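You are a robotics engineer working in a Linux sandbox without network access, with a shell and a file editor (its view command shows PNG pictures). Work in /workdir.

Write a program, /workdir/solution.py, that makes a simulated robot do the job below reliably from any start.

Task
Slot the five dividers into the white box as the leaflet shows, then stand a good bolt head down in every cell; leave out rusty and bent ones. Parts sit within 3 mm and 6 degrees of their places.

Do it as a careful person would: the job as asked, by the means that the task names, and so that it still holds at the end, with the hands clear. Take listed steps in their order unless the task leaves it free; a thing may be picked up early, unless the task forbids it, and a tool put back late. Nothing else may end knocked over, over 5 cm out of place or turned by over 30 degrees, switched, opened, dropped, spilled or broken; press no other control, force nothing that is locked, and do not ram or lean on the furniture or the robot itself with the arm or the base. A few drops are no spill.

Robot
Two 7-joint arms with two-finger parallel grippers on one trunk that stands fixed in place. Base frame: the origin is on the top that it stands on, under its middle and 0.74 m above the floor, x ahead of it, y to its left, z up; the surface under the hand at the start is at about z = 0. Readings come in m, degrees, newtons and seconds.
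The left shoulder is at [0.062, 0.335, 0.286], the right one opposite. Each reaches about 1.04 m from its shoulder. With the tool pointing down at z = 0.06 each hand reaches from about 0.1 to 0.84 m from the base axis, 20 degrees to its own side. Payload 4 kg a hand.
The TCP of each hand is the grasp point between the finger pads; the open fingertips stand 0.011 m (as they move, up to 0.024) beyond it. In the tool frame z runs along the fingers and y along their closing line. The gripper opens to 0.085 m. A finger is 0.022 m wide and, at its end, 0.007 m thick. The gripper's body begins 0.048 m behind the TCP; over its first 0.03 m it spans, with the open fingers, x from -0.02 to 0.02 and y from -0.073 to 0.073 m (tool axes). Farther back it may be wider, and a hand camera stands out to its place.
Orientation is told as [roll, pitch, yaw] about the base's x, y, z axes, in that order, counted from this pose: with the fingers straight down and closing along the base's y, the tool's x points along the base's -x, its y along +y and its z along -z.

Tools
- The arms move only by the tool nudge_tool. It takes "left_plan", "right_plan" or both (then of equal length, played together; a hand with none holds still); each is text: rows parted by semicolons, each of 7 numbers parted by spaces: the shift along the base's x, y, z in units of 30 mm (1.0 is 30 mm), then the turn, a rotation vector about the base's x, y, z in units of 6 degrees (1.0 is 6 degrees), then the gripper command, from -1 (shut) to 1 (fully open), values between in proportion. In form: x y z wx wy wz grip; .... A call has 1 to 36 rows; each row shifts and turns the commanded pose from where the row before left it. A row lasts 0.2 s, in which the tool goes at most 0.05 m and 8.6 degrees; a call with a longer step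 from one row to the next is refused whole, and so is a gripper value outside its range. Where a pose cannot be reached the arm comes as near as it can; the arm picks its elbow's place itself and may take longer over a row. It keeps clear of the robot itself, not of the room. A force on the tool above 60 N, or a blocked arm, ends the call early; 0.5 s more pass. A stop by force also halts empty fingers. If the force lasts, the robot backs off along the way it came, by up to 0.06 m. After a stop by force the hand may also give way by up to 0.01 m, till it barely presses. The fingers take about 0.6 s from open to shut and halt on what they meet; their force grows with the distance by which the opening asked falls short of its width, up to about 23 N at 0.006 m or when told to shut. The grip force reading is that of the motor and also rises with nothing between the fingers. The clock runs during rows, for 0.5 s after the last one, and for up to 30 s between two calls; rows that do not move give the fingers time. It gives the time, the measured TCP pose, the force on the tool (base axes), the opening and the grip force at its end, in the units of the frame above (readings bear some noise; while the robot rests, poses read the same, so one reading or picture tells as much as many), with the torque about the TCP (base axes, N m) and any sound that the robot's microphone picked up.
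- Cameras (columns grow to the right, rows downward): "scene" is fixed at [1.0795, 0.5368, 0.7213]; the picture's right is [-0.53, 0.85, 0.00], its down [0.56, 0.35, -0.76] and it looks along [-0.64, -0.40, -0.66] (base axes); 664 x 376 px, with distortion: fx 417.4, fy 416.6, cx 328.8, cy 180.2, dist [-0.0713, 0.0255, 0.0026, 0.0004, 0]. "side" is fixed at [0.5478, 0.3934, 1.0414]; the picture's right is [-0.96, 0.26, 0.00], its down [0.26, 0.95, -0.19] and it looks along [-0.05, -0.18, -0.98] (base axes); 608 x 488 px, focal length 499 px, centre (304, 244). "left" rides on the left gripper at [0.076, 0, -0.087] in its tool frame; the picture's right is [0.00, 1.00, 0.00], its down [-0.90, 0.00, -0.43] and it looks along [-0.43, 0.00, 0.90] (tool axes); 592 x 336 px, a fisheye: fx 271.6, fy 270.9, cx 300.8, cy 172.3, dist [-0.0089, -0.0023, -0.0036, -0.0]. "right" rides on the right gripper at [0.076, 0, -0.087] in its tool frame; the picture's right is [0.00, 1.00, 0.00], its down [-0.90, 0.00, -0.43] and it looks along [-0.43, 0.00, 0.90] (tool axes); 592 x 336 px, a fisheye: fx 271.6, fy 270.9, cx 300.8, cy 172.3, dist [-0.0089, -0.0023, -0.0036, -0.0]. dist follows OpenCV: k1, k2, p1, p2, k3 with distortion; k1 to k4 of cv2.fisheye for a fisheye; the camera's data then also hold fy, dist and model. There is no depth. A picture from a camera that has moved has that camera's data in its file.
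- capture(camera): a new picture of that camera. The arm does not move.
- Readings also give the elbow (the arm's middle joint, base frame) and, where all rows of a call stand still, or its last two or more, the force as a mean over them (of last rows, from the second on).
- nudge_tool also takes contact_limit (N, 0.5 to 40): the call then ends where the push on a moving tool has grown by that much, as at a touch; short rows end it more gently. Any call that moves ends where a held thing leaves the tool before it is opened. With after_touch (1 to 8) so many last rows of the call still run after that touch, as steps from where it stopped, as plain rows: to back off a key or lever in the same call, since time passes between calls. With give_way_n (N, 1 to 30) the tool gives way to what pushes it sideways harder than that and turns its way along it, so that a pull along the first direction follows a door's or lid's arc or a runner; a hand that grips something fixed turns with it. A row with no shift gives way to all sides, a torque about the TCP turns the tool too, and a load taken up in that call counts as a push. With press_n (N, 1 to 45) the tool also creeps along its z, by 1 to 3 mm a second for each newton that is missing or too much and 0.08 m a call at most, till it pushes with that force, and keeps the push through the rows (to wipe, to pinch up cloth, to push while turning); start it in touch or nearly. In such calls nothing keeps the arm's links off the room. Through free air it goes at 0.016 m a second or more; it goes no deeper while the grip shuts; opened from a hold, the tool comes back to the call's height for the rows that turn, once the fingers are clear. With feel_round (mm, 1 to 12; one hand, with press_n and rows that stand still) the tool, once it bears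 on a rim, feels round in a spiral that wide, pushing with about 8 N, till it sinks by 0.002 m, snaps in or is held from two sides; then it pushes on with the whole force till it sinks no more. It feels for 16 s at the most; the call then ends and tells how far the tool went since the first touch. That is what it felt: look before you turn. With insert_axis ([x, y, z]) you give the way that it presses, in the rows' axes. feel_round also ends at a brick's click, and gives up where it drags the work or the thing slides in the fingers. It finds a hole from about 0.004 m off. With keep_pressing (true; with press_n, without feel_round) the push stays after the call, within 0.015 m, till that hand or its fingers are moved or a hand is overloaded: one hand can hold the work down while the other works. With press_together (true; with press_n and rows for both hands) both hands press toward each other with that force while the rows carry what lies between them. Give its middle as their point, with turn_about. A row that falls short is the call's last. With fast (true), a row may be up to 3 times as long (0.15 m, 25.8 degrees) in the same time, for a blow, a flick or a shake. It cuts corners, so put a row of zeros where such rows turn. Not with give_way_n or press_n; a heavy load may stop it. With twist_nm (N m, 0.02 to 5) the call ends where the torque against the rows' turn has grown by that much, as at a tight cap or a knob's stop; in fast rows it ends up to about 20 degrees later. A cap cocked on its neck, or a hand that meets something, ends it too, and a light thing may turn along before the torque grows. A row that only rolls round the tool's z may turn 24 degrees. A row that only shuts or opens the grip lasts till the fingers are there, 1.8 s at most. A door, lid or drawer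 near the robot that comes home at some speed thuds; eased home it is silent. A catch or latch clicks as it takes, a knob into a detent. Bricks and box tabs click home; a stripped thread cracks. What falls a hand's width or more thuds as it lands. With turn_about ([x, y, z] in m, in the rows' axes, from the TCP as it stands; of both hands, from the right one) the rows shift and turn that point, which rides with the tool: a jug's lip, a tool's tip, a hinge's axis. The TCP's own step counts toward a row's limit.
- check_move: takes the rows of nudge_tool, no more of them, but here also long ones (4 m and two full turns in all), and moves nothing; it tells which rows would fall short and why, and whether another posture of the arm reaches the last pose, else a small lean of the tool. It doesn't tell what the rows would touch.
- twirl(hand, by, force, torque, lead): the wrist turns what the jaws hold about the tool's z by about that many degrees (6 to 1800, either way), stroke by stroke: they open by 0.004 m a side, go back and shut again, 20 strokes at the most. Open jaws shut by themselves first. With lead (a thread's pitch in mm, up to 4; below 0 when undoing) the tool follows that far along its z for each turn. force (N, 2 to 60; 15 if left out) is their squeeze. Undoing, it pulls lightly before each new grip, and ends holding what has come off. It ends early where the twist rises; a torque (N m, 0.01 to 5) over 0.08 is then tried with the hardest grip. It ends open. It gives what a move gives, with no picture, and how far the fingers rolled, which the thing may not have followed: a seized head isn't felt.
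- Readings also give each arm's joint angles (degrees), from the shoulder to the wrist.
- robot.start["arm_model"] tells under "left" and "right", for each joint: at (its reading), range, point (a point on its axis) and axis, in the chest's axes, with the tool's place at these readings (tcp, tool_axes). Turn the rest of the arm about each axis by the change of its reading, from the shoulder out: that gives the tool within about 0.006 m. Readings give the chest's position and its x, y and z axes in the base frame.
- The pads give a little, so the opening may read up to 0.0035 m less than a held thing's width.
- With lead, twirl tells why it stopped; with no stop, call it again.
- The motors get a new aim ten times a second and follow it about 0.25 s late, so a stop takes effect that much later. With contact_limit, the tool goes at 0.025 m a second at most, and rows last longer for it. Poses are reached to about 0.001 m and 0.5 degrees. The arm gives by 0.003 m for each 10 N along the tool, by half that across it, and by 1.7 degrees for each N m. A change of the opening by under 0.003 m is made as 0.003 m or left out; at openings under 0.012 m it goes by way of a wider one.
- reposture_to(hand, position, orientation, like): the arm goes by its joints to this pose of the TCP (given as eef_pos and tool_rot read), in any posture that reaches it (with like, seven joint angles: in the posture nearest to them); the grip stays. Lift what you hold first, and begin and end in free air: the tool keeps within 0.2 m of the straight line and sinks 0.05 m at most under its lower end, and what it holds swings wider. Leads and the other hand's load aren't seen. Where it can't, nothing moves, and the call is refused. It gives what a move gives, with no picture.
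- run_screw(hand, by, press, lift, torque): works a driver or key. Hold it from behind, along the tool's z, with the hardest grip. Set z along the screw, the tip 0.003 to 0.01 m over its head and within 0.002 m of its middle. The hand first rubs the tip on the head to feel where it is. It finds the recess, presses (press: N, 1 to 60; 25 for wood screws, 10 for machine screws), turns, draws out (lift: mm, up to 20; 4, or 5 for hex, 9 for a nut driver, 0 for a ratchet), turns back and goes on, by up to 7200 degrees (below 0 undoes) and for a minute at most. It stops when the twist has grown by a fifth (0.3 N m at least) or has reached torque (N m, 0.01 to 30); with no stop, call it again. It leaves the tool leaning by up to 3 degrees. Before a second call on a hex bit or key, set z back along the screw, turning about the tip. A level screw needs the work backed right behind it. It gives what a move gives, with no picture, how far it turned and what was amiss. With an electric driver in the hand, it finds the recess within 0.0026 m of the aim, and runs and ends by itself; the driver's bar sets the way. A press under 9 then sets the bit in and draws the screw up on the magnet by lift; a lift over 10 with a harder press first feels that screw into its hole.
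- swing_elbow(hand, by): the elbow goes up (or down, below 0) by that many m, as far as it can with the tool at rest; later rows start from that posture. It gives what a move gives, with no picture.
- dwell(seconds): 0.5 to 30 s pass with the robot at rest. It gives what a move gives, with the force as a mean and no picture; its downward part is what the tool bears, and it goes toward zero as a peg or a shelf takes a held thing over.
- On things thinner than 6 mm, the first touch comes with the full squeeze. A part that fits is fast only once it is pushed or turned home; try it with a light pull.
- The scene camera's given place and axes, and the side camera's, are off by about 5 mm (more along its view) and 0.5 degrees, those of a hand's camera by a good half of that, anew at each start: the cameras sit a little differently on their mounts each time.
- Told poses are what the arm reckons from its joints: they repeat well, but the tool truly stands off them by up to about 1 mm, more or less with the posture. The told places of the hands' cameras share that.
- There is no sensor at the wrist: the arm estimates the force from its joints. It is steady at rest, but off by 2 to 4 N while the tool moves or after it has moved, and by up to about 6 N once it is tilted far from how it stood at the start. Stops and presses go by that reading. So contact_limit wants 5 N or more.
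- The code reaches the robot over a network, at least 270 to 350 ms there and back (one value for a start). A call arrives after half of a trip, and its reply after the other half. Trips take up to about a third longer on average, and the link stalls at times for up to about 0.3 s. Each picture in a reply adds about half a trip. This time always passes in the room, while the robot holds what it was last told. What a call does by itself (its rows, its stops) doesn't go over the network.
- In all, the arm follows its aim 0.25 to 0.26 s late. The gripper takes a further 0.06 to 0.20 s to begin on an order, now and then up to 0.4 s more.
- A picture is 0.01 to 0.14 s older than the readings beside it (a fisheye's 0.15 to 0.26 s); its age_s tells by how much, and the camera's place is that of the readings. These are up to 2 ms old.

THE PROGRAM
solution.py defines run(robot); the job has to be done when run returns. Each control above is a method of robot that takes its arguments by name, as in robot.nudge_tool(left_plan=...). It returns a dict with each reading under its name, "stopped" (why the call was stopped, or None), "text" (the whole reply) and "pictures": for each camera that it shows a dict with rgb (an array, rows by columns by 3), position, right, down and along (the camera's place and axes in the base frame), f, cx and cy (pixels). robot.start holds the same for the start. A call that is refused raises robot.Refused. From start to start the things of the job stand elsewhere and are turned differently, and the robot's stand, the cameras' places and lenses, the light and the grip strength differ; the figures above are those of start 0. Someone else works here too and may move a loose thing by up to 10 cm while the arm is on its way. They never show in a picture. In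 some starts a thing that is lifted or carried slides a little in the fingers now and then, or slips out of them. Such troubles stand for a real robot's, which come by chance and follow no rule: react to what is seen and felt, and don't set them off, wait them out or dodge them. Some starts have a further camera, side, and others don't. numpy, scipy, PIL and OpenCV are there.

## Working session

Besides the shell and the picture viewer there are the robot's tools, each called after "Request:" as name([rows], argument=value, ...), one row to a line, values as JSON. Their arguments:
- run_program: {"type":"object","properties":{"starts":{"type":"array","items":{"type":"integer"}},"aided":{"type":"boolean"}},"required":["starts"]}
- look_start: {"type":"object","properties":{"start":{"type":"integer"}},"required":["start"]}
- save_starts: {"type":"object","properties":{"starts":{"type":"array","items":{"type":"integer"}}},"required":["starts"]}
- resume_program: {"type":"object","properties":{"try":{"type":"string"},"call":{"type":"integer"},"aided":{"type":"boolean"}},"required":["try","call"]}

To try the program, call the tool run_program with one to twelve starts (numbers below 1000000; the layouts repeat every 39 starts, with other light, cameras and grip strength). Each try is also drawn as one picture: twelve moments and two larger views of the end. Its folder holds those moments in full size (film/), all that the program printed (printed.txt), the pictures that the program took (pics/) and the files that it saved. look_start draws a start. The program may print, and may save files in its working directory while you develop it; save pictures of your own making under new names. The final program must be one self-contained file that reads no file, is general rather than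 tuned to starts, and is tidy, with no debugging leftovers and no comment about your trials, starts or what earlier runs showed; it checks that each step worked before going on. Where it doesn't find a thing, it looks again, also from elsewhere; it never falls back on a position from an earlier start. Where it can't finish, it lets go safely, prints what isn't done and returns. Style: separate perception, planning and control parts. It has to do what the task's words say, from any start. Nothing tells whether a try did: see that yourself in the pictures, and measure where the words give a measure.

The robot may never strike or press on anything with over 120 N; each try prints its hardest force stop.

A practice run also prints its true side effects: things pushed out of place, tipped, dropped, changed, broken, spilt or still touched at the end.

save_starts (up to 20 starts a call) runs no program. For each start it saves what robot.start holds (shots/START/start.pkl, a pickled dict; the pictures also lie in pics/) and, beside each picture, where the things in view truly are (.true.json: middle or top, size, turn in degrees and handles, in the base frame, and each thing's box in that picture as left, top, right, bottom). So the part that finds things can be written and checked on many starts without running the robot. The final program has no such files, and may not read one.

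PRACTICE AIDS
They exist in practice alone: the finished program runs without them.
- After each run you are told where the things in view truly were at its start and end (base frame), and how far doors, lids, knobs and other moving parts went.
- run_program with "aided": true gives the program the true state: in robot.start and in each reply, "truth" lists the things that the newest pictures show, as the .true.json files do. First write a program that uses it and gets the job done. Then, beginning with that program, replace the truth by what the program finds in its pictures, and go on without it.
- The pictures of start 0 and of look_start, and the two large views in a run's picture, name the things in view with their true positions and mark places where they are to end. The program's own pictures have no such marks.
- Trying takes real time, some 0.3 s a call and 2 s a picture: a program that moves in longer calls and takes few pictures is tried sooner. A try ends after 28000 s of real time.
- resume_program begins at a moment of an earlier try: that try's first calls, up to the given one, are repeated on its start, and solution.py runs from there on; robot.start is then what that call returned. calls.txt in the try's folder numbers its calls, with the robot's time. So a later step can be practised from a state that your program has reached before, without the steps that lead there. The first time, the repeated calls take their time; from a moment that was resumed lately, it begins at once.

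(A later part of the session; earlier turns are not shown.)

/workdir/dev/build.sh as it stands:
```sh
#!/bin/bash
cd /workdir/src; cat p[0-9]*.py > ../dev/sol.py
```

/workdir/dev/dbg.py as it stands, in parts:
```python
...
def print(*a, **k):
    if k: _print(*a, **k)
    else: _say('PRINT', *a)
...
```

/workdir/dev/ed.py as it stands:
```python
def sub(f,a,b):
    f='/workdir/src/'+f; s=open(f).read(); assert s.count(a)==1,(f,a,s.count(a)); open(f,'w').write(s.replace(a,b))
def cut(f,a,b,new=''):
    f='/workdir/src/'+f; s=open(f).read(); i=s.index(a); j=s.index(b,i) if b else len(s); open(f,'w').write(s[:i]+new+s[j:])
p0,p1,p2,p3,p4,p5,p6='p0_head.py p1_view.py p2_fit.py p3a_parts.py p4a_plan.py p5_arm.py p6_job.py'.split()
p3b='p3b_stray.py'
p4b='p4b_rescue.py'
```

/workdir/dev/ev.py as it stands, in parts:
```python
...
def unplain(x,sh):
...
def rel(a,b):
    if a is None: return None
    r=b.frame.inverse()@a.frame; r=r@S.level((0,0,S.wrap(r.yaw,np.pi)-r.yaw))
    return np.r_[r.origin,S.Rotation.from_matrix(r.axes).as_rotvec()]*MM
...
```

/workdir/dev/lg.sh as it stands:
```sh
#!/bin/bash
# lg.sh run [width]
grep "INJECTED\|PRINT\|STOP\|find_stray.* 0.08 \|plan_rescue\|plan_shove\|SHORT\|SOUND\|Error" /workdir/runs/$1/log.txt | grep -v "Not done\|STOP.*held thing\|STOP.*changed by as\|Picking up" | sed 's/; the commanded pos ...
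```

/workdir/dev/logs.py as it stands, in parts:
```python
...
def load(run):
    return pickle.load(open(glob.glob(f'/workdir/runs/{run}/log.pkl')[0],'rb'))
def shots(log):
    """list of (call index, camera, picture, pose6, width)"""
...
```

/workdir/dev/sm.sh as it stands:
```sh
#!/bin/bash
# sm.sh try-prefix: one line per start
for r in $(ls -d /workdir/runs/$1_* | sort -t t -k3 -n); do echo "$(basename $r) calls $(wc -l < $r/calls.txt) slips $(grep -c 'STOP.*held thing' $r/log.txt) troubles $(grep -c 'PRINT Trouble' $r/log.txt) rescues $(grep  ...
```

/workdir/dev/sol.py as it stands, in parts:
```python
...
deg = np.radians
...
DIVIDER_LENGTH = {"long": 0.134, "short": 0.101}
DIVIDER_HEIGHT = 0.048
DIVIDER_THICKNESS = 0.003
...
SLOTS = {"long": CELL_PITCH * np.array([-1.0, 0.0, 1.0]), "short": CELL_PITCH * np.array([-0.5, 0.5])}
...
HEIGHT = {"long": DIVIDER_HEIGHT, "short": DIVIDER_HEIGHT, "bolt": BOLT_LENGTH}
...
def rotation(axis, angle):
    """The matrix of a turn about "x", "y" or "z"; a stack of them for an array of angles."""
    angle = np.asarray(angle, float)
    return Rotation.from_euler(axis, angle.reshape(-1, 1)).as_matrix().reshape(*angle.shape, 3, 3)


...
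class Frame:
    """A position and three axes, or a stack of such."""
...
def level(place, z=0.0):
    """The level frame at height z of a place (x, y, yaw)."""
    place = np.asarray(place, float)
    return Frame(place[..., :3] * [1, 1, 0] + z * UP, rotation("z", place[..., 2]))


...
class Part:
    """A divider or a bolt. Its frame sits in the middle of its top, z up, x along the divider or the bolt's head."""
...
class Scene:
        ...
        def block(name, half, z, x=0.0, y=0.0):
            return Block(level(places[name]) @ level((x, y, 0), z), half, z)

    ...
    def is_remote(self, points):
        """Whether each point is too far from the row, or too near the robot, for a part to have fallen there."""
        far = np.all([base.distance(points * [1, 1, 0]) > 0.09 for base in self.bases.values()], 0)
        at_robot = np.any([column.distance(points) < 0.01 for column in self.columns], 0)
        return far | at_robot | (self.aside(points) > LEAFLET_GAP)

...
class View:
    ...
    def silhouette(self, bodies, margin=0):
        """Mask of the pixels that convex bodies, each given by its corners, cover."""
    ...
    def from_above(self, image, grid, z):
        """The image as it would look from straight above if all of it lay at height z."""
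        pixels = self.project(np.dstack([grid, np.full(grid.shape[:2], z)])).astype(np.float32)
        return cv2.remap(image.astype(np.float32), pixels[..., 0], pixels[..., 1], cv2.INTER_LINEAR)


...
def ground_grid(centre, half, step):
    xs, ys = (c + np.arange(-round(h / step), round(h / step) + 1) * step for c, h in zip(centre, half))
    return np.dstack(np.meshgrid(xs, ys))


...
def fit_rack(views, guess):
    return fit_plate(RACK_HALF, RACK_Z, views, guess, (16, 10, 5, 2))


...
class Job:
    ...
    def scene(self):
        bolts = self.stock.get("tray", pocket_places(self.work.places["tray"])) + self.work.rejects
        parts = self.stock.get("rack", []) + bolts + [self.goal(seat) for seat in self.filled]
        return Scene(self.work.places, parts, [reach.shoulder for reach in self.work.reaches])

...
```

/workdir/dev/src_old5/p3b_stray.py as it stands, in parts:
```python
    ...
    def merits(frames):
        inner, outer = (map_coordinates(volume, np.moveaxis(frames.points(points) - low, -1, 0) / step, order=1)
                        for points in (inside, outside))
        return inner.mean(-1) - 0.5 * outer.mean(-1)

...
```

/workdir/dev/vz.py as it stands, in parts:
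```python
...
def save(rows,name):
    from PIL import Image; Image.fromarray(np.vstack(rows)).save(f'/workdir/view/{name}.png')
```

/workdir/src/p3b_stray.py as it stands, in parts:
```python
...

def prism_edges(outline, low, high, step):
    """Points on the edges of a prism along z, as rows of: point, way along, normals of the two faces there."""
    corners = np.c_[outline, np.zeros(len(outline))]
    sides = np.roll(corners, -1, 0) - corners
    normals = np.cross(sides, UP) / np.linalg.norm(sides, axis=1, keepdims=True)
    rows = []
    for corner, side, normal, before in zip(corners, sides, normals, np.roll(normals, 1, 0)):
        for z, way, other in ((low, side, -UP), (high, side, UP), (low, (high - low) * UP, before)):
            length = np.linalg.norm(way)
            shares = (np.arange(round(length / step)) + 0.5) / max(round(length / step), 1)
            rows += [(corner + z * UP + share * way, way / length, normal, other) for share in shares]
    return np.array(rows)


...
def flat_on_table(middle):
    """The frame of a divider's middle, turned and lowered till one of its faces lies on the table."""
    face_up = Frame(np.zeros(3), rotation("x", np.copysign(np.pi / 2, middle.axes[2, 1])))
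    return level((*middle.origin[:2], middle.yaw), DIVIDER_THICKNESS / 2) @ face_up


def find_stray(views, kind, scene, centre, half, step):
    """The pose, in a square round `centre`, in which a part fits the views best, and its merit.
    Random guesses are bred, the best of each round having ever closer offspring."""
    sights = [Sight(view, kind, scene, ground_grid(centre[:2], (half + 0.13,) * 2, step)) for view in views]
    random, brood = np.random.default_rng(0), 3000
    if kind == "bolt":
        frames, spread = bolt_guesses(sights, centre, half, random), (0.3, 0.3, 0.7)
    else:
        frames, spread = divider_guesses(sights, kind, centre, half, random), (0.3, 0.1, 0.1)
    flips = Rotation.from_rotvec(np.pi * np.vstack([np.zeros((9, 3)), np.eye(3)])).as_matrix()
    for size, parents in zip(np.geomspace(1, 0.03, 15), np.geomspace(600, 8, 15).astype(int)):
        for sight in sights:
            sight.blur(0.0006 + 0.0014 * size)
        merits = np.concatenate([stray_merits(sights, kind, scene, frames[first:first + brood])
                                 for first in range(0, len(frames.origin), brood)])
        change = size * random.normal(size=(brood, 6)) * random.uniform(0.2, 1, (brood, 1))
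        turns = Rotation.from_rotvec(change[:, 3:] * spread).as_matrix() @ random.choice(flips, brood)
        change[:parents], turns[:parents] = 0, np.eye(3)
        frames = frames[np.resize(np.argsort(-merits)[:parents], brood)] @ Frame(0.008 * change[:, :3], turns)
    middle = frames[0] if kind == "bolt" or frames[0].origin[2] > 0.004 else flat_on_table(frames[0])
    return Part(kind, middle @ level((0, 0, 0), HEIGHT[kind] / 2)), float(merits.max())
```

```bash
cd /workdir/dev; python - <<'E'
from ed import *
sub(p3b,'''def find_stray(views, kind, scene, centre, half, step):
    """The pose, in a square round `centre`, in which a part fits the views best, and its merit.
    Random guesses are bred, the best of each round having ever closer offspring."""
''','''def breed_stray(views, kind, scene, centre, half, step):
    """The frame of a part's middle that fits the views best, and its merit.
    Random guesses are bred, the best of each round having ever closer offspring."""
''')
cut(p3b,'''    middle = frames[0] if kind == "bolt" or frames[0].origin[2] > 0.004''',None,'''    middle = frames[0] if kind == "bolt" or frames[0].origin[2] > 0.004 else flat_on_table(frames[0])
    return middle, float(merits.max())


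def relief_of(brightness, tint, weights):
    """How much brighter, and how much redder, each spot of the table is than what lies round it."""
    def local(image, width):
        total, weight = (cv2.GaussianBlur(layer, (0, 0), width / TABLE_STEP) for layer in (weights * image, weights))
        return weights * (image - total / (weight + 1e-6))

    return np.dstack([local(brightness, 0.004), local(tint, 0.008)]).astype(np.float32)


def table_relief(views, scene, grid):
    """The mean over the views of the `relief_of` the bare table."""
    total, count = 0.0, 0.0
    for view in views:
        red, green, blue = np.moveaxis(np.log(view.from_above(view.rgb, grid, DIVIDER_THICKNESS) + 20), 2, 0)
        covered = view.silhouette([block.corners for block in scene.plates + scene.upright], 2)
        bare = (view.from_above(view.clear & ~covered, grid, DIVIDER_THICKNESS) > 0.99) & (red - blue > 0.2)
        total, count = total + relief_of(green, 6 * (red - green), bare.astype(np.float32)), count + bare
    return (total / np.maximum(count, 2)[..., None]).astype(np.float32)


def divider_relief(kind, yaw):
    """The `relief_of` a divider that lies on the table with its slots toward its y, and the area that it takes up."""
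    x, y = np.moveaxis(ground_grid((0, 0), (0.08, 0.08), TABLE_STEP) @ rotation("z", yaw)[:2, :2], 2, 0)
    outside = np.maximum(np.abs(x) - DIVIDER_LENGTH[kind] / 2, np.abs(y) - DIVIDER_HEIGHT / 2)
    off_slot = np.hypot(np.abs(x[..., None] - SLOTS[kind]).min(2), np.maximum(DIVIDER_THICKNESS / 2 - y, 0))
    shade = np.exp(-(off_slot / 0.002) ** 2) * (outside < 0) + 0.35 * np.exp(-((outside - 0.001) / 0.002) ** 2)
    face = (outside < 0) & (off_slot > DIVIDER_THICKNESS / 2)
    return relief_of(-shade, 0.3 * face, np.ones_like(x)), (outside < 0.006).astype(np.float32)


def match_flat_divider(views, kind, scene, centre, half):
    """Like `breed_stray`, for a divider flat on the table: that hardly differs from it but for its dark slots."""
    grid = ground_grid(centre[:2], (half + 0.08,) * 2, TABLE_STEP)
    relief = table_relief(views, scene, grid)
    power, border = (relief ** 2).sum(2) + 0.012 ** 2, round(0.08 / TABLE_STEP)
    spots = grid[border:-border, border:-border].reshape(-1, 2)
    near = ~scene.is_remote(np.c_[spots, np.zeros(len(spots))])
    matches = []
    for yaw in deg(np.arange(0, 360, 3)):
        pattern, area = divider_relief(kind, yaw)
        scale = np.sqrt(cv2.matchTemplate(power, area, cv2.TM_CCORR) * (pattern ** 2).sum())
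        scores = near * (cv2.matchTemplate(relief, pattern, cv2.TM_CCORR) / scale).ravel()
        matches.append((float(scores.max()), *spots[scores.argmax()], yaw))
    score, *place = max(matches)
    on_its_face = Frame(np.zeros(3), rotation("x", np.pi / 2 * (-1 if kind == "long" else 1)))
    return level(place, DIVIDER_THICKNESS / 2) @ on_its_face, score - 0.15


def find_stray(views, kind, scene, centre, half, step):
    """The pose, in a square round `centre`, in which a part fits the views best, and its merit."""
    found = [breed_stray(views, kind, scene, centre, half, step)]
    if kind != "bolt":
        found.append(match_flat_divider(views, kind, scene, centre, half))
    middle, merit = max(found, key=lambda option: option[1])
    return Part(kind, middle @ level((0, 0, 0), HEIGHT[kind] / 2)), merit


''')
sub(p3b,'''def prism_edges(outline''','''TABLE_STEP = 0.0012


def prism_edges(outline''')
E
sed -i 's/relief_of/contrasts/g; s/table_relief/table_contrasts/g; s/divider_relief/divider_contrasts/g; s/    relief = table/    seen = table/; s/(relief \*\* 2)/(seen ** 2)/; s/matchTemplate(relief,/matchTemplate(seen,/' ../src/p3b_stray.py; sed -i 's/The mean over the views of the `contrasts` the bare table/The `contrasts` of the bare table, as the mean over the views/; s/The `contrasts` a divider/The `contrasts` of a divider/' ../src/p3b_stray.py; ./build.sh; python lint.py; cat > t96.py <<'E'
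import pickle,glob,sys,time,numpy as np,cv2
from ev import *
cv2.setNumThreads(1)
for f in sorted(glob.glob('flatcases/*.pkl'))[int(sys.argv[1])::int(sys.argv[2])]:
    sh,a,o=pickle.load(open(f,'rb')); views=unplain(a[0],sh); scene=unplain(a[2],sh); t=time.time()
    m,s=S.match_flat_divider(views,a[1],scene,a[3],a[4]); q=S.Part(a[1],m@S.level((0,0,0),0.024))
    p=unplain(o[0],sh)
    print(f[10:-4],a[1],a[4],'flat %.2f'%s,(q.middle*1e3).round(),'| old %.2f'%o[1],rel(q,p) if np.linalg.norm(q.middle-p.middle)<0.02 else '','%.1fs'%(time.time()-t),flush=True)
E
(OMP_NUM_THREADS=1 python t96.py 0 2 > /tmp/f0 & OMP_NUM_THREADS=1 python t96.py 1 2 > /tmp/f1; wait); cat /tmp/f0 /tmp/f1 | sort > /tmp/f; awk '$5>0.2' /tmp/f | wc -l;  awk '$5>0.2 && NF>13' /tmp/f | cut -c1-130; echo; awk '$5<=0.2{print $5}' /tmp/f | sort -r | head -20 | tr '\n' ' '
```

```text
lines 2206 long [1132] trailing []
unused run 2200
unused arg shape view
unused arg shape view
unused arg tip_shape view
triple blank [] end ':", trouble)\n    job.finish()\n'
comments ['# Shapes of the parts and of the hand', '# Perception: pictures', '# Perception: finding outlines', '# Perception: fitting shapes to a fraction of a pixel', '# Perception: dividers', '# Perception: bolts', '# Perception: a part that has fallen and lies anyhow', '# Planning', '# Planning: picking up a part that has fallen', '# Control: one arm', '# Control: looking round the workplace', '# Control: the job']
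io []
47
017_start5_0079 short 0.2 flat 0.52 [691. 290.   2.] | old 0.34 [-0.9 -0.1  0.8  9.  -1.9  0.3] 1.5s
017_start5_0087 short 0.2 flat 0.49 [692. 288.   2.] | old 0.31 [ 0.5 -0.  -0.9  0.  -1.6 -0. ] 1.5s
017_start5_0104 short 0.08 flat 0.55 [691. 290.   2.] | old 0.38 [1.7 0.  0.3 0.  2.9 0. ] 0.9s
017_start5_0134 short 0.2 flat 0.53 [661. 289.   2.] | old 0.38 [ 0.6  0.5 -0.1  5.7  0.4 -2.1] 1.5s
017_start5_0143 short 0.2 flat 0.51 [662. 288.   2.] | old 0.34 [ 1.3  0.  -0.6  0.   0.1  0. ] 1.5s
017_start5_0159 short 0.08 flat 0.57 [661. 289.   2.] | old 0.40 [ 0.4 -0.  -0.3  0.  -0.  -0. ] 0.9s
018_start42_0510 short 0.2 flat 0.41 [656. 285.   2.] | old 0.33 [-0.4 -0.  -0.7  0.   0.3  0. ] 1.5s
018_start42_0616 short 0.08 flat 0.38 [537. 320.   2.] | old 0.39 [ 1.5  6.  -1.8 -7.6  3.3  1.4] 0.9s
018_start42_0834 short 0.2 flat 0.37 [536. 319.   2.] | old 0.30 [3.2 0.  0.7 0.  2.5 0. ] 1.5s
018_start42_1138 short 0.08 flat 0.28 [537. 319.   2.] | old 0.40 [-1.4  0.  -0.1  0.  -3.2 -0. ] 0.9s
018_start42_1235 short 0.2 flat 0.40 [556. 309.   2.] | old 0.33 [-0.2  0.   2.6  0.   0.2  0. ] 1.6s
025_start105_0134 long 0.2 flat 0.25 [743.  81.   2.] | old 0.40 [  0.5   3.2   0.8 -37.7  -0.8   0.2] 1.6s
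025_start105_0159 long 0.08 flat 0.30 [742.  82.   2.] | old 0.46 [ -0.2   3.1   0.9 -36.6  -0.3   0.4] 1.0s
025_start107_0164 short 0.2 flat 0.37 [629. 187.   2.] | old 0.39 [  1.5 -10.1  -2.    8.8   1.4  -0.8] 1.5s
025_start107_0189 short 0.08 flat 0.39 [628. 187.   2.] | old 0.25 [ -1.3  11.2  -2.4 -13.9  -1.5  -1.8] 1.0s
025_start107_0359 short 0.2 flat 0.37 [629. 187.   2.] | old 0.40 [ 0.9 -9.4 -2.1  7.8  1.2 -0.6] 1.6s
025_start107_0385 short 0.08 flat 0.36 [629. 188.   2.] | old 0.30 [  1.6   9.9  -2.6 -11.9   1.7  -1.9] 1.0s
025_start108_1654 short 0.2 flat 0.32 [ 645. -174.    2.] | old 0.27 [-0.6  0.  -0.1 -0.  -2.2  0. ] 1.5s

0.15 0.15 0.15 0.14 0.14 0.13 0.13 0.12 0.12 0.12 0.12 0.12 0.11 0.11 0.11 0.11 0.11 0.11 0.11 0.11 
```

```bash
cd /workdir/dev; sed -n 1132p sol.py; grep "accept rack" ../runs/025_start105/log.txt | head -14 | cut -c1-170; grep -n "class Fit" -A22 ../src/p2_fit.py; grep -n "def fit_rack" -B1 -A22 ../src/*.py | cut -d- -f3- | cut -c1-140
```

```text
    """The `contrasts` of a divider that lies on the table with its slots toward its y, and the area that it takes up."""
[17]   accept rack True [0.7555, 0.1755, 3.0396] [0.61 0.78] [ 99 120]
[51]   accept rack False [0.7557, 0.1757, 3.0458] [0.32 0.78] [100 104]
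[60]   accept rack True [0.7551, 0.169, 3.0451] [0.42 0.77] [ 83 112]
[72]   accept rack False [0.7551, 0.1697, 3.0459] [0.28 0.79] [100 105]
[81]   accept rack False [0.7551, 0.1691, 3.0454] [0.27 0.72] [ 85 120]
[90]   accept rack False [0.7556, 0.1756, 3.0442] [0.33 0.71] [100 120]
[102]   accept rack False [0.7555, 0.1757, 3.0436] [0.34 0.61] [100 120]
[111]   accept rack True [0.7557, 0.1756, 3.0447] [0.35 0.72] [ 97 120]
[123]   accept rack False [0.7559, 0.1756, 3.0454] [0.33 0.79] [100 100]
[132]   accept rack True [0.755, 0.1691, 3.0458] [0.4  0.78] [ 82 105]
[175]   accept rack True [0.7558, 0.175, 3.0466] [0.38 0.71] [100 120]
[187]   accept rack True [0.7558, 0.1757, 3.0448] [0.56 0.7 ] [100 115]
[257]   accept rack True [0.7557, 0.1756, 3.0453] [0.61 0.73] [100 110]
[269]   accept rack True [0.7556, 0.1755, 3.0447] [0.58 0.75] [100 108]
34:class Fit:
35-    values: np.ndarray
36-    shares: np.ndarray
37-    counts: np.ndarray
38-
39-    @property
40-    def share(self):
41-        """The share of the edge points in sight that lie on real edges."""
42-        return float(self.shares @ self.counts / max(self.counts.sum(), 1))
43-
44-    @property
45-    def weakest(self):
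46-        """The same for the weakest group of edges."""
47-        return float(min(self.shares[self.counts >= 8], default=0.0))
48-
49-
50-def fit_shape(views, shape, guess, spread, reaches, clears=None):
51-    """Adjust the values of `shape(values, view)`, a list of (Edges, usable), to the pictures.
52-    `spread` is how far each value may be off its guess; `reaches` narrow the search, in pixels."""
53-    guess, spread = np.array(guess, float), np.array(spread, float)
54-    clears = clears or [None] * len(views)
55-    values = guess.copy()
56-

../src/p2_fit.py:161:def fit_rack(views, guess):
    return fit_plate(RACK_HALF, RACK_Z, views, guess, (16, 10, 5, 2))


POCKET_EDGES = joined([circle(x, y, TRAY_Z, POCKET_RADIUS, 1, "log warm", 12) for x, y in POCKETS])


def fit_tray(views, guess):
    def shape(values, view):
        return plate_shape(TRAY_HALF, TRAY_Z, values, view) + [everywhere(POCKET_EDGES.at(level(values)))]

    rough = fit_plate(TRAY_HALF, TRAY_Z, views, guess, (16, 10, 5))
    return fit_shape(views, shape, rough.values, (0.003, 0.003, 0.03, GLARE), (3, 2))
```

```bash
cd /workdir; python - <<'E'
import glob,re,numpy as np
rows=[]
for f in sorted(glob.glob('runs/0[12]*/log.txt')):
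    r=f.split('/')[1]
    if r[:3]<'014': continue
    A=[]
    for l in open(f):
        m=re.match(r'\[(\d+)\]\s+accept rack (\w+) \[(.*?)\] \[(.*?)\] \[(.*?)\]',l)
        if m:
            sh=np.array(m[4].split(),float); ct=np.array(m[5].split(),float)
            A.append((int(m[1]),m[2]=='True',np.array(m[3].split(','),float),sh,ct))
    for k,(c,ok,p,sh,ct) in enumerate(A):
        share=sh@ct/max(ct.sum(),1); weak=min(sh[ct>=8],default=0)
        if not ok:
            nxt=[q for _,o,q,s,_ in A[k+1:] if o and s.min()>0.45]
            print(r,c,'share %.2f weak %.2f'%(share,weak),sh,'off',np.round(np.abs(p-nxt[0])[:2]*1e3,1) if nxt else None)
E
```

```text
025_start105 51 share 0.55 weak 0.32 [0.32 0.78] off [0.1 0. ]
025_start105 72 share 0.54 weak 0.28 [0.28 0.79] off [0.7 6. ]
025_start105 81 share 0.53 weak 0.27 [0.27 0.72] off [0.7 6.6]
025_start105 90 share 0.54 weak 0.33 [0.33 0.71] off [0.2 0.1]
025_start105 102 share 0.49 weak 0.34 [0.34 0.61] off [0.3 0. ]
025_start105 123 share 0.56 weak 0.33 [0.33 0.79] off [0.1 0.1]
025_start105 746 share 0.62 weak 0.32 [0.32 0.81] off [0.4 5.6]
025_start105 767 share 0.55 weak 0.32 [0.32 0.75] off [0.2 0.8]
025_start105 776 share 0.55 weak 0.26 [0.26 0.78] off [0.2 0.3]
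```

```bash
cd /workdir/dev; sed -i 's/The `contrasts` of a divider that lies on the table with its slots toward its y, and the area that it takes up./The `contrasts` of a divider that lies on the table with its slots toward its y, and the area it covers./' ../src/p3b_stray.py; ./build.sh; cat > t97.py <<'E'
import pickle,glob,sys,numpy as np,cv2
from ev import *
cv2.setNumThreads(1); rnd=np.random.default_rng(int(sys.argv[1])); R=[]
for f in sorted(glob.glob('/workdir/runs/01[89]*/ev.pkl')+glob.glob('/workdir/runs/024*/ev.pkl'))[int(sys.argv[1])::2]:
    r=f.split('/')[-2]; sh={s[0]:s for s in shots(load(r))}
    e=next(e for e in pickle.load(open(f,'rb')) if e[0]=='find_racked_dividers')
    views=unplain(e[2][0],sh); place=e[2][1]
    for _ in range(25):
        a=rnd.uniform(0,7); d=rnd.uniform(0.012,0.1)
        fit=S.fit_rack(views,place+[d*np.cos(a),d*np.sin(a),rnd.normal()*0.1])
        R.append((np.linalg.norm(fit.values[:2]-place[:2]),fit.share,fit.weakest))
np.save(f'/tmp/r97_{sys.argv[1]}.npy',R)
E
(OMP_NUM_THREADS=1 python t97.py 0 & OMP_NUM_THREADS=1 python t97.py 1; wait); python - <<'E'
import numpy as np
R=np.vstack([np.load(f'/tmp/r97_{k}.npy') for k in(0,1)]); W=R[R[:,0]>0.008]
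print(len(R),len(W))
for t in((0.5,0.35),(0.5,0.25),(0.48,0.25)):
    m=(W[:,1]>=t[0])&(W[:,2]>=t[1]); print(t,m.sum(),np.round(np.sort(W[m,0])*1e3))
E
```

```text
800 727
(0.5, 0.35) 14 [ 8.  8.  8.  8.  8.  8. 16. 51. 51. 51. 53. 54. 54. 56.]
(0.5, 0.25) 46 [ 8.  8.  8.  8.  8.  8. 16. 19. 23. 23. 23. 24. 24. 24. 24. 24. 24. 25.
 25. 25. 28. 28. 28. 28. 36. 36. 37. 37. 37. 38. 39. 50. 51. 51. 51. 52.
 53. 53. 53. 53. 54. 54. 54. 56. 59. 60.]
(0.48, 0.25) 56 [ 8.  8.  8.  8.  8.  8. 16. 19. 20. 23. 23. 23. 24. 24. 24. 24. 24. 24.
 25. 25. 25. 28. 28. 28. 28. 36. 36. 37. 37. 37. 38. 39. 47. 50. 51. 51.
 51. 52. 52. 52. 52. 53. 53. 53. 53. 54. 54. 54. 56. 59. 60. 65. 65. 82.
 82. 84.]
```

```bash
cd /workdir/dev; tail -3 ../runs/025_start100/solution.py; python lint.py | head -2; cat sol.py dbg.py inj.py nobolt.py > ../solution.py; tail -1 ../runs/025_start100/solution.py >> ../solution.py; tail -4 ../solution.py; python -c "import ast;ast.parse(open('../solution.py').read())"; rm -rf src_old13; cp -r ../src src_old13
```

```text
_fa = Job.fill_all; Job.fill_all = lambda s, seats: True if seats[0].kind == 'bolt' else _fa(s, seats)

_P = {'long': 0.35, 'short': 0.35, 'bolt': 0.0}; _WINDOW = (0.8, 3.4)
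lines 2206 long [] trailing []
unused run 2200
Job.take = _take1; Arm.pinch = _pinch1; Arm._send = _send1

_fa = Job.fill_all; Job.fill_all = lambda s, seats: True if seats[0].kind == 'bolt' else _fa(s, seats)
_P = {'long': 0.35, 'short': 0.35, 'bolt': 0.0}; _WINDOW = (0.8, 3.4)
```

Request:
run_program(starts=[100,103,105,107,108,109])

```text
start 100: the program ran to its end; ended at 1415 s after 547 calls; force stops 0; side effects: none; picture: runs/026_start100/film.png
truly, at the start (base frame, m): short divider middle [0.535, -0.12, 0.036], turned 104.0 degrees; short divider middle [0.5, -0.128, 0.036], turned 104.0 degrees; short divider middle [0.465, -0.137, 0.036], turned 104.0 degrees; long divider middle [0.43, -0.145, 0.036], turned 104.0 degrees; long divider middle [0.395, -0.154, 0.036], turned 104.0 degrees; bright long bolt middle [0.52, 0.228, 0.046], turned 79.0 degrees; bright long bolt middle [0.52, 0.32, 0.046], turned 72.0 degrees; bright long bolt middle [0.52, 0.366, 0.046], turned 80.0 degrees; bright long bolt middle [0.52, 0.412, 0.046], turned 102.0 degrees; bright long bolt middle [0.47, 0.228, 0.046], turned 77.0 degrees; bright long bolt middle [0.47, 0.274, 0.046], turned 100.0 degrees; bright long bolt middle [0.47, 0.32, 0.046], turned 79.0 degrees; bright long bolt middle [0.47, 0.412, 0.046], turned 91.0 degrees; bright long bolt middle [0.42, 0.228, 0.046], turned 109.0 degrees; bright long bolt middle [0.42, 0.274, 0.046], turned 65.0 degrees; bright long bolt middle [0.42, 0.366, 0.046], turned 71.0 degrees
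truly, at the end (base frame, m): short divider middle [0.469, 0.075, 0.038], turned -180.0 degrees; short divider middle [0.469, 0.108, 0.038], turned -180.0 degrees; short divider middle [0.469, 0.042, 0.038], turned 0.0 degrees; long divider middle [0.453, 0.075, 0.038], turned 90.0 degrees; long divider middle [0.485, 0.075, 0.038], turned 90.0 degrees; bright long bolt middle [0.52, 0.228, 0.046], turned 79.0 degrees; bright long bolt middle [0.52, 0.32, 0.046], turned 72.0 degrees; bright long bolt middle [0.52, 0.366, 0.046], turned 80.0 degrees; bright long bolt middle [0.52, 0.412, 0.046], turned 102.0 degrees; bright long bolt middle [0.47, 0.228, 0.046], turned 77.0 degrees; bright long bolt middle [0.47, 0.274, 0.046], turned 100.0 degrees; bright long bolt middle [0.47, 0.32, 0.046], turned 79.0 degrees; bright long bolt middle [0.47, 0.412, 0.046], turned 91.0 degrees; bright long bolt middle [0.42, 0.228, 0.046], turned 109.0 degrees; bright long bolt middle [0.42, 0.274, 0.046], turned 65.0 degrees; bright long bolt middle [0.42, 0.366, 0.046], turned 71.0 degrees

start 103: the program ran to its end; ended at 678 s after 274 calls; force stops 0; side effects: none; picture: runs/026_start103/film.png
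truly, at the start (base frame, m): short divider middle [0.585, -0.174, 0.036], turned 102.0 degrees; short divider middle [0.55, -0.181, 0.036], turned 102.0 degrees; short divider middle [0.515, -0.188, 0.036], turned 102.0 degrees; long divider middle [0.48, -0.196, 0.036], turned 102.0 degrees; long divider middle [0.444, -0.203, 0.036], turned 102.0 degrees; bright long bolt middle [0.57, 0.178, 0.046], turned 79.0 degrees; bright long bolt middle [0.57, 0.27, 0.046], turned 72.0 degrees; bright long bolt middle [0.57, 0.316, 0.046], turned 80.0 degrees; bright long bolt middle [0.57, 0.362, 0.046], turned 102.0 degrees; bright long bolt middle [0.52, 0.178, 0.046], turned 77.0 degrees; bright long bolt middle [0.52, 0.224, 0.046], turned 100.0 degrees; bright long bolt middle [0.52, 0.27, 0.046], turned 79.0 degrees; bright long bolt middle [0.52, 0.362, 0.046], turned 91.0 degrees; bright long bolt middle [0.47, 0.178, 0.046], turned 109.0 degrees; bright long bolt middle [0.47, 0.224, 0.046], turned 65.0 degrees; bright long bolt middle [0.47, 0.316, 0.046], turned 71.0 degrees
truly, at the end (base frame, m): short divider middle [0.519, -0.007, 0.038], turned 0.0 degrees; short divider middle [0.519, 0.026, 0.038], turned 0.0 degrees; short divider middle [0.52, 0.059, 0.038], turned -180.0 degrees; long divider middle [0.536, 0.026, 0.038], turned 90.0 degrees; long divider middle [0.503, 0.026, 0.038], turned 90.0 degrees; bright long bolt middle [0.57, 0.178, 0.046], turned 79.0 degrees; bright long bolt middle [0.57, 0.27, 0.046], turned 72.0 degrees; bright long bolt middle [0.57, 0.316, 0.046], turned 80.0 degrees; bright long bolt middle [0.57, 0.362, 0.046], turned 102.0 degrees; bright long bolt middle [0.52, 0.178, 0.046], turned 77.0 degrees; bright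 long bolt middle [0.52, 0.224, 0.046], turned 100.0 degrees; bright long bolt middle [0.52, 0.27, 0.046], turned 79.0 degrees; bright long bolt middle [0.52, 0.362, 0.046], turned 91.0 degrees; bright long bolt middle [0.47, 0.178, 0.046], turned 109.0 degrees; bright long bolt middle [0.47, 0.224, 0.046], turned 65.0 degrees; bright long bolt middle [0.47, 0.316, 0.046], turned 71.0 degrees

start 105: the program ran to its end; ended at 2084 s after 748 calls; force stops 0; side effects: none; picture: runs/026_start105/film.png
truly, at the start (base frame, m): short divider middle [0.763, 0.247, 0.036], turned 174.0 degrees; short divider middle [0.759, 0.211, 0.036], turned 174.0 degrees; short divider middle [0.756, 0.175, 0.036], turned 174.0 degrees; long divider middle [0.752, 0.139, 0.036], turned 174.0 degrees; long divider middle [0.749, 0.104, 0.036], turned 174.0 degrees; bright long bolt middle [0.37, 0.216, 0.046], turned 169.0 degrees; bright long bolt middle [0.278, 0.215, 0.046], turned 163.0 degrees; bright long bolt middle [0.232, 0.214, 0.046], turned 170.0 degrees; bright long bolt middle [0.186, 0.214, 0.046], turned -167.0 degrees; bright long bolt middle [0.371, 0.166, 0.046], turned 168.0 degrees; bright long bolt middle [0.325, 0.165, 0.046], turned -170.0 degrees; bright long bolt middle [0.279, 0.165, 0.046], turned 170.0 degrees; bright long bolt middle [0.187, 0.164, 0.046], turned -178.0 degrees; bright long bolt middle [0.371, 0.116, 0.046], turned -161.0 degrees; bright long bolt middle [0.325, 0.115, 0.046], turned 156.0 degrees; bright long bolt middle [0.233, 0.114, 0.046], turned 161.0 degrees
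truly, at the end (base frame, m): short divider middle [0.763, 0.247, 0.036], turned 174.0 degrees; short divider middle [0.759, 0.211, 0.036], turned 174.0 degrees; short divider middle [0.756, 0.175, 0.036], turned 174.0 degrees; long divider middle [0.525, 0.186, 0.038], turned 180.0 degrees; long divider middle [0.774, 0.053, 0.002], turned 174.0 degrees; bright long bolt middle [0.37, 0.216, 0.046], turned 169.0 degrees; bright long bolt middle [0.278, 0.215, 0.046], turned 163.0 degrees; bright long bolt middle [0.232, 0.214, 0.046], turned 170.0 degrees; bright long bolt middle [0.186, 0.214, 0.046], turned -167.0 degrees; bright long bolt middle [0.371, 0.166, 0.046], turned 168.0 degrees; bright long bolt middle [0.325, 0.165, 0.046], turned -170.0 degrees; bright long bolt middle [0.279, 0.165, 0.046], turned 170.0 degrees; bright long bolt middle [0.187, 0.164, 0.046], turned -178.0 degrees; bright long bolt middle [0.371, 0.116, 0.046], turned -161.0 degrees; bright long bolt middle [0.325, 0.115, 0.046], turned 156.0 degrees; bright long bolt middle [0.233, 0.114, 0.046], turned 161.0 degrees

start 107: the program ran to its end; ended at 1574 s after 585 calls; force stops 0; side effects: none; picture: runs/026_start107/film.png
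truly, at the start (base frame, m): short divider middle [0.747, 0.244, 0.036], turned 179.0 degrees; short divider middle [0.746, 0.208, 0.036], turned 179.0 degrees; short divider middle [0.746, 0.172, 0.036], turned 179.0 degrees; long divider middle [0.745, 0.136, 0.036], turned 179.0 degrees; long divider middle [0.745, 0.1, 0.036], turned 179.0 degrees; bright long bolt middle [0.372, 0.22, 0.046], turned 169.0 degrees; bright long bolt middle [0.28, 0.22, 0.046], turned 162.0 degrees; bright long bolt middle [0.234, 0.22, 0.046], turned 170.0 degrees; bright long bolt middle [0.188, 0.22, 0.046], turned -168.0 degrees; bright long bolt middle [0.372, 0.17, 0.046], turned 167.0 degrees; bright long bolt middle [0.326, 0.17, 0.046], turned -170.0 degrees; bright long bolt middle [0.28, 0.17, 0.046], turned 169.0 degrees; bright long bolt middle [0.188, 0.17, 0.046], turned -179.0 degrees; bright long bolt middle [0.372, 0.12, 0.046], turned -161.0 degrees; bright long bolt middle [0.326, 0.12, 0.046], turned 155.0 degrees; bright long bolt middle [0.234, 0.12, 0.046], turned 161.0 degrees
truly, at the end (base frame, m): short divider middle [0.558, 0.171, 0.038], turned 90.0 degrees; short divider middle [0.491, 0.171, 0.038], turned -90.0 degrees; short divider middle [0.524, 0.171, 0.038], turned -90.0 degrees; long divider middle [0.524, 0.187, 0.038], turned -180.0 degrees; long divider middle [0.524, 0.154, 0.038], turned -180.0 degrees; bright long bolt middle [0.372, 0.22, 0.046], turned 169.0 degrees; bright long bolt middle [0.28, 0.22, 0.046], turned 162.0 degrees; bright long bolt middle [0.234, 0.22, 0.046], turned 170.0 degrees; bright long bolt middle [0.188, 0.22, 0.046], turned -168.0 degrees; bright long bolt middle [0.372, 0.17, 0.046], turned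 167.0 degrees; bright long bolt middle [0.326, 0.17, 0.046], turned -170.0 degrees; bright long bolt middle [0.28, 0.17, 0.046], turned 169.0 degrees; bright long bolt middle [0.188, 0.17, 0.046], turned -179.0 degrees; bright long bolt middle [0.372, 0.12, 0.046], turned -161.0 degrees; bright long bolt middle [0.326, 0.12, 0.046], turned 155.0 degrees; bright long bolt middle [0.234, 0.12, 0.046], turned 161.0 degrees

start 108: the program ran to its end; ended at 873 s after 351 calls; force stops 0; side effects: none; picture: runs/026_start108/film.png
truly, at the start (base frame, m): short divider middle [0.591, -0.122, 0.036], turned 100.0 degrees; short divider middle [0.555, -0.128, 0.036], turned 100.0 degrees; short divider middle [0.52, -0.135, 0.036], turned 100.0 degrees; long divider middle [0.484, -0.142, 0.036], turned 100.0 degrees; long divider middle [0.449, -0.148, 0.036], turned 100.0 degrees; bright long bolt middle [0.57, 0.228, 0.046], turned 79.0 degrees; bright long bolt middle [0.57, 0.32, 0.046], turned 72.0 degrees; bright long bolt middle [0.57, 0.366, 0.046], turned 80.0 degrees; bright long bolt middle [0.57, 0.412, 0.046], turned 102.0 degrees; bright long bolt middle [0.52, 0.228, 0.046], turned 77.0 degrees; bright long bolt middle [0.52, 0.274, 0.046], turned 100.0 degrees; bright long bolt middle [0.52, 0.32, 0.046], turned 79.0 degrees; bright long bolt middle [0.52, 0.412, 0.046], turned 91.0 degrees; bright long bolt middle [0.47, 0.228, 0.046], turned 109.0 degrees; bright long bolt middle [0.47, 0.274, 0.046], turned 65.0 degrees; bright long bolt middle [0.47, 0.366, 0.046], turned 71.0 degrees
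truly, at the end (base frame, m): short divider middle [0.519, 0.042, 0.038], turned 0.0 degrees; short divider middle [0.519, 0.108, 0.038], turned 0.0 degrees; short divider middle [0.52, 0.075, 0.038], turned 180.0 degrees; long divider middle [0.503, 0.075, 0.038], turned -90.0 degrees; long divider middle [0.536, 0.075, 0.038], turned -90.0 degrees; bright long bolt middle [0.57, 0.228, 0.046], turned 79.0 degrees; bright long bolt middle [0.57, 0.32, 0.046], turned 72.0 degrees; bright long bolt middle [0.57, 0.366, 0.046], turned 80.0 degrees; bright long bolt middle [0.57, 0.412, 0.046], turned 102.0 degrees; bright long bolt middle [0.52, 0.228, 0.046], turned 77.0 degrees; bright long bolt middle [0.52, 0.274, 0.046], turned 100.0 degrees; bright long bolt middle [0.52, 0.32, 0.046], turned 79.0 degrees; bright long bolt middle [0.52, 0.412, 0.046], turned 91.0 degrees; bright long bolt middle [0.47, 0.228, 0.046], turned 109.0 degrees; bright long bolt middle [0.47, 0.274, 0.046], turned 65.0 degrees; bright long bolt middle [0.47, 0.366, 0.046], turned 71.0 degrees

start 109: the program ran to its end; ended at 4032 s after 1273 calls; force stops 0; side effects: none; picture: runs/026_start109/film.png
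truly, at the start (base frame, m): short divider middle [0.755, 0.23, 0.036], turned 165.0 degrees; short divider middle [0.746, 0.195, 0.036], turned 165.0 degrees; short divider middle [0.736, 0.16, 0.036], turned 165.0 degrees; long divider middle [0.727, 0.126, 0.036], turned 165.0 degrees; long divider middle [0.717, 0.091, 0.036], turned 165.0 degrees; bright long bolt middle [0.372, 0.22, 0.046], turned 169.0 degrees; bright long bolt middle [0.28, 0.22, 0.046], turned 162.0 degrees; bright long bolt middle [0.234, 0.22, 0.046], turned 170.0 degrees; bright long bolt middle [0.188, 0.22, 0.046], turned -168.0 degrees; bright long bolt middle [0.372, 0.17, 0.046], turned 167.0 degrees; bright long bolt middle [0.326, 0.17, 0.046], turned -170.0 degrees; bright long bolt middle [0.28, 0.17, 0.046], turned 169.0 degrees; bright long bolt middle [0.188, 0.17, 0.046], turned -179.0 degrees; bright long bolt middle [0.372, 0.12, 0.046], turned -161.0 degrees; bright long bolt middle [0.326, 0.12, 0.046], turned 155.0 degrees; bright long bolt middle [0.234, 0.12, 0.046], turned 161.0 degrees
truly, at the end (base frame, m): short divider middle [0.815, 0.299, 0.002], turned 158.0 degrees; short divider middle [0.558, 0.17, 0.038], turned 90.0 degrees; short divider middle [0.526, 0.17, 0.038], turned 90.0 degrees; long divider middle [0.525, 0.187, 0.038], turned -180.0 degrees; long divider middle [0.525, 0.153, 0.038], turned -180.0 degrees; bright long bolt middle [0.372, 0.22, 0.046], turned 169.0 degrees; bright long bolt middle [0.28, 0.22, 0.046], turned 162.0 degrees; bright long bolt middle [0.234, 0.22, 0.046], turned 170.0 degrees; bright long bolt middle [0.188, 0.22, 0.046], turned -168.0 degrees; bright long bolt middle [0.372, 0.17, 0.046], turned 167.0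 degrees; bright long bolt middle [0.326, 0.17, 0.046], turned -170.0 degrees; bright long bolt middle [0.28, 0.17, 0.046], turned 169.0 degrees; bright long bolt middle [0.188, 0.17, 0.046], turned -179.0 degrees; bright long bolt middle [0.372, 0.12, 0.046], turned -161.0 degrees; bright long bolt middle [0.326, 0.12, 0.046], turned 155.0 degrees; bright long bolt middle [0.234, 0.12, 0.046], turned 161.0 degrees
```

```bash
cd /workdir; dev/sm.sh 026; grep -c blocked runs/026_*/log.txt; for s in 105 109; do echo "== $s"; dev/lg.sh 026_start$s 150 | grep -v "SHORT\|merit 0\.[01]\|Looking again" | head -52; done
```

```text
026_start100 calls 547 slips 0 troubles 6 rescues 6 shoves 0 NOT DONE
026_start103 calls 274 slips 0 troubles 2 rescues 2 shoves 0 NOT DONE
026_start105 calls 748 slips 0 troubles 12 rescues 6 shoves 6 NOT DONE
026_start107 calls 585 slips 0 troubles 6 rescues 7 shoves 2 NOT DONE
026_start108 calls 351 slips 0 troubles 4 rescues 3 shoves 0 NOT DONE
026_start109 calls 1273 slips 0 troubles 15 rescues 15 shoves 12 NOT DONE
runs/026_start100/log.txt:0
runs/026_start103/log.txt:0
runs/026_start105/log.txt:0
runs/026_start107/log.txt:0
runs/026_start108/log.txt:0
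runs/026_start109/log.txt:0
== 105
[45] INJECTED [711.6 118.6 153.5 0.3 9.2 175.81]
[45] Trouble: injected drop
[109] Trouble: the rack is not to be found
[160] Trouble: the rack is not to be found
[211] Trouble: the rack is not to be found
[241] Trouble: the rack is not to be found
[283] Trouble: the rack is not to be found
[353] find_stray long 0.08 merit 0.48 [747. 65. 9.] tilt 108 
[353] plan_rescue None
[353] plan_shove [[822, 105, 38, 0, 20, -227.0], [796, 81, 38, 0, 20, -227.0]]
[357] Trouble: no hand got to a fallen part, so it was pushed along
[409] find_stray long 0.08 merit 0.38 [745. 55. 2.] tilt 90 
[409] plan_rescue None
[409] plan_shove [[661, 69, 25, 0, 0, -366.0], [696, 65, 25, 0, 0, -366.0]]
[413] Trouble: no hand got to a fallen part, so it was pushed along
[467] find_stray long 0.08 merit 0.36 [773. 51. 2.] tilt 90 
[467] plan_rescue None
[467] plan_shove None
[484] Trouble: no part is left for the long at (+0, -16) mm
[543] find_stray long 0.08 merit 0.37 [772. 51. 2.] tilt 90 
[543] plan_rescue None
[543] plan_shove None
[568] Trouble: no part is left for the long at (+0, -16) mm
[627] find_stray long 0.08 merit 0.36 [772. 51. 2.] tilt 90 
[627] plan_rescue None
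[627] plan_shove None
[635] find_stray long 0.08 merit 0.2 [441. 147. 70.] tilt 106 
[665] Trouble: no part is left for the long at (+0, -16) mm
[722] find_stray long 0.08 merit 0.37 [774. 53. 2.] tilt 90 
[722] plan_rescue None
[722] plan_shove None
[746] Trouble: no part is left for the long at (+0, -16) mm
[746] Giving up: no part is left for the long at (+0, -16) mm
== 109
[58] INJECTED [762. 233.9 151.9 1.2 6.5 165.01]
[58] Trouble: injected drop
[110] find_stray short 0.08 merit 0.36 [759. 210. 39.] tilt 51 
[110] plan_rescue None
[118] INJECTED [664.2 154.7 154.2 -0.7 6.5 134.31]
[118] Trouble: injected drop
[174] find_stray short 0.08 merit 0.52 [666. 144. 19.] tilt 89 
[182] find_stray short 0.08 merit 0.31 [759. 210. 39.] tilt 52 
[200] plan_rescue left [ 635.83 150.51 21.79 0.94 -1.69 -192.49] 0.048 grasp [[536, 171, 169, 44, 3, -183.0], [597, 150, 203, 42, -14, 15.0]]
[243] Trouble: the fingers did not close on the part
[295] find_stray short 0.08 merit 0.49 [793. 309. 2.] tilt 90 
[295] plan_rescue None
[364] find_stray short 0.08 merit 0.51 [793. 309. 2.] tilt 90 
[364] plan_rescue None
[364] plan_shove [[729, 334, 25, 0, 0, -292.0], [762, 321, 25, 0, 0, -292.0]]
[368] Trouble: no hand got to a fallen part, so it was pushed along
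[421] find_stray short 0.08 merit 0.5 [815. 300. 2.] tilt 90 
[421] plan_rescue None
[421] plan_shove None
[439] Trouble: no part is left for the short at (-33, +0) mm
[495] find_stray short 0.08 merit 0.49 [815. 300. 2.] tilt 90 
[495] plan_rescue None
[495] plan_shove None
[521] Trouble: no part is left for the short at (-33, +0) mm
[578] find_stray short 0.08 merit 0.48 [815. 300. 2.] tilt 90 
[578] plan_rescue None
[578] plan_shove None
[603] find_stray short 0.08 merit 0.24 [637. 339. 26.] tilt 1 
[603] Trouble: no part is left for the short at (-33, +0) mm
[661] find_stray short 0.08 merit 0.47 [815. 300. 2.] tilt 90 
[661] plan_rescue None
[661] plan_shove None
[678] find_stray short 0.08 merit 0.22 [742. 334. 33.] tilt 6 
[686] Trouble: no part is left for the short at (-33, +0) mm
[744] find_stray short 0.08 merit 0.48 [815. 300. 2.] tilt 90 
[744] plan_rescue None
[744] plan_shove None
[768] Trouble: no part is left for the short at (-33, +0) mm
[825] find_stray short 0.08 merit 0.51 [815. 300. 2.] tilt 90 
[825] plan_rescue None
[825] plan_shove None
[850] Trouble: no part is left for the short at (-33, +0) mm
[907] find_stray short 0.08 merit 0.5 [814. 300. 2.] tilt 90 
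[907] plan_rescue None
[907] plan_shove None
[933] Trouble: no part is left for the short at (-33, +0) mm
[989] find_stray short 0.08 merit 0.49 [815. 300. 2.] tilt 90 
[989] plan_rescue None
[989] plan_shove None
[1017] Trouble: no part is left for the short at (-33, +0) mm
[1077] find_stray short 0.08 merit 0.5 [815. 300. 2.] tilt 90 
[1077] plan_rescue None
```

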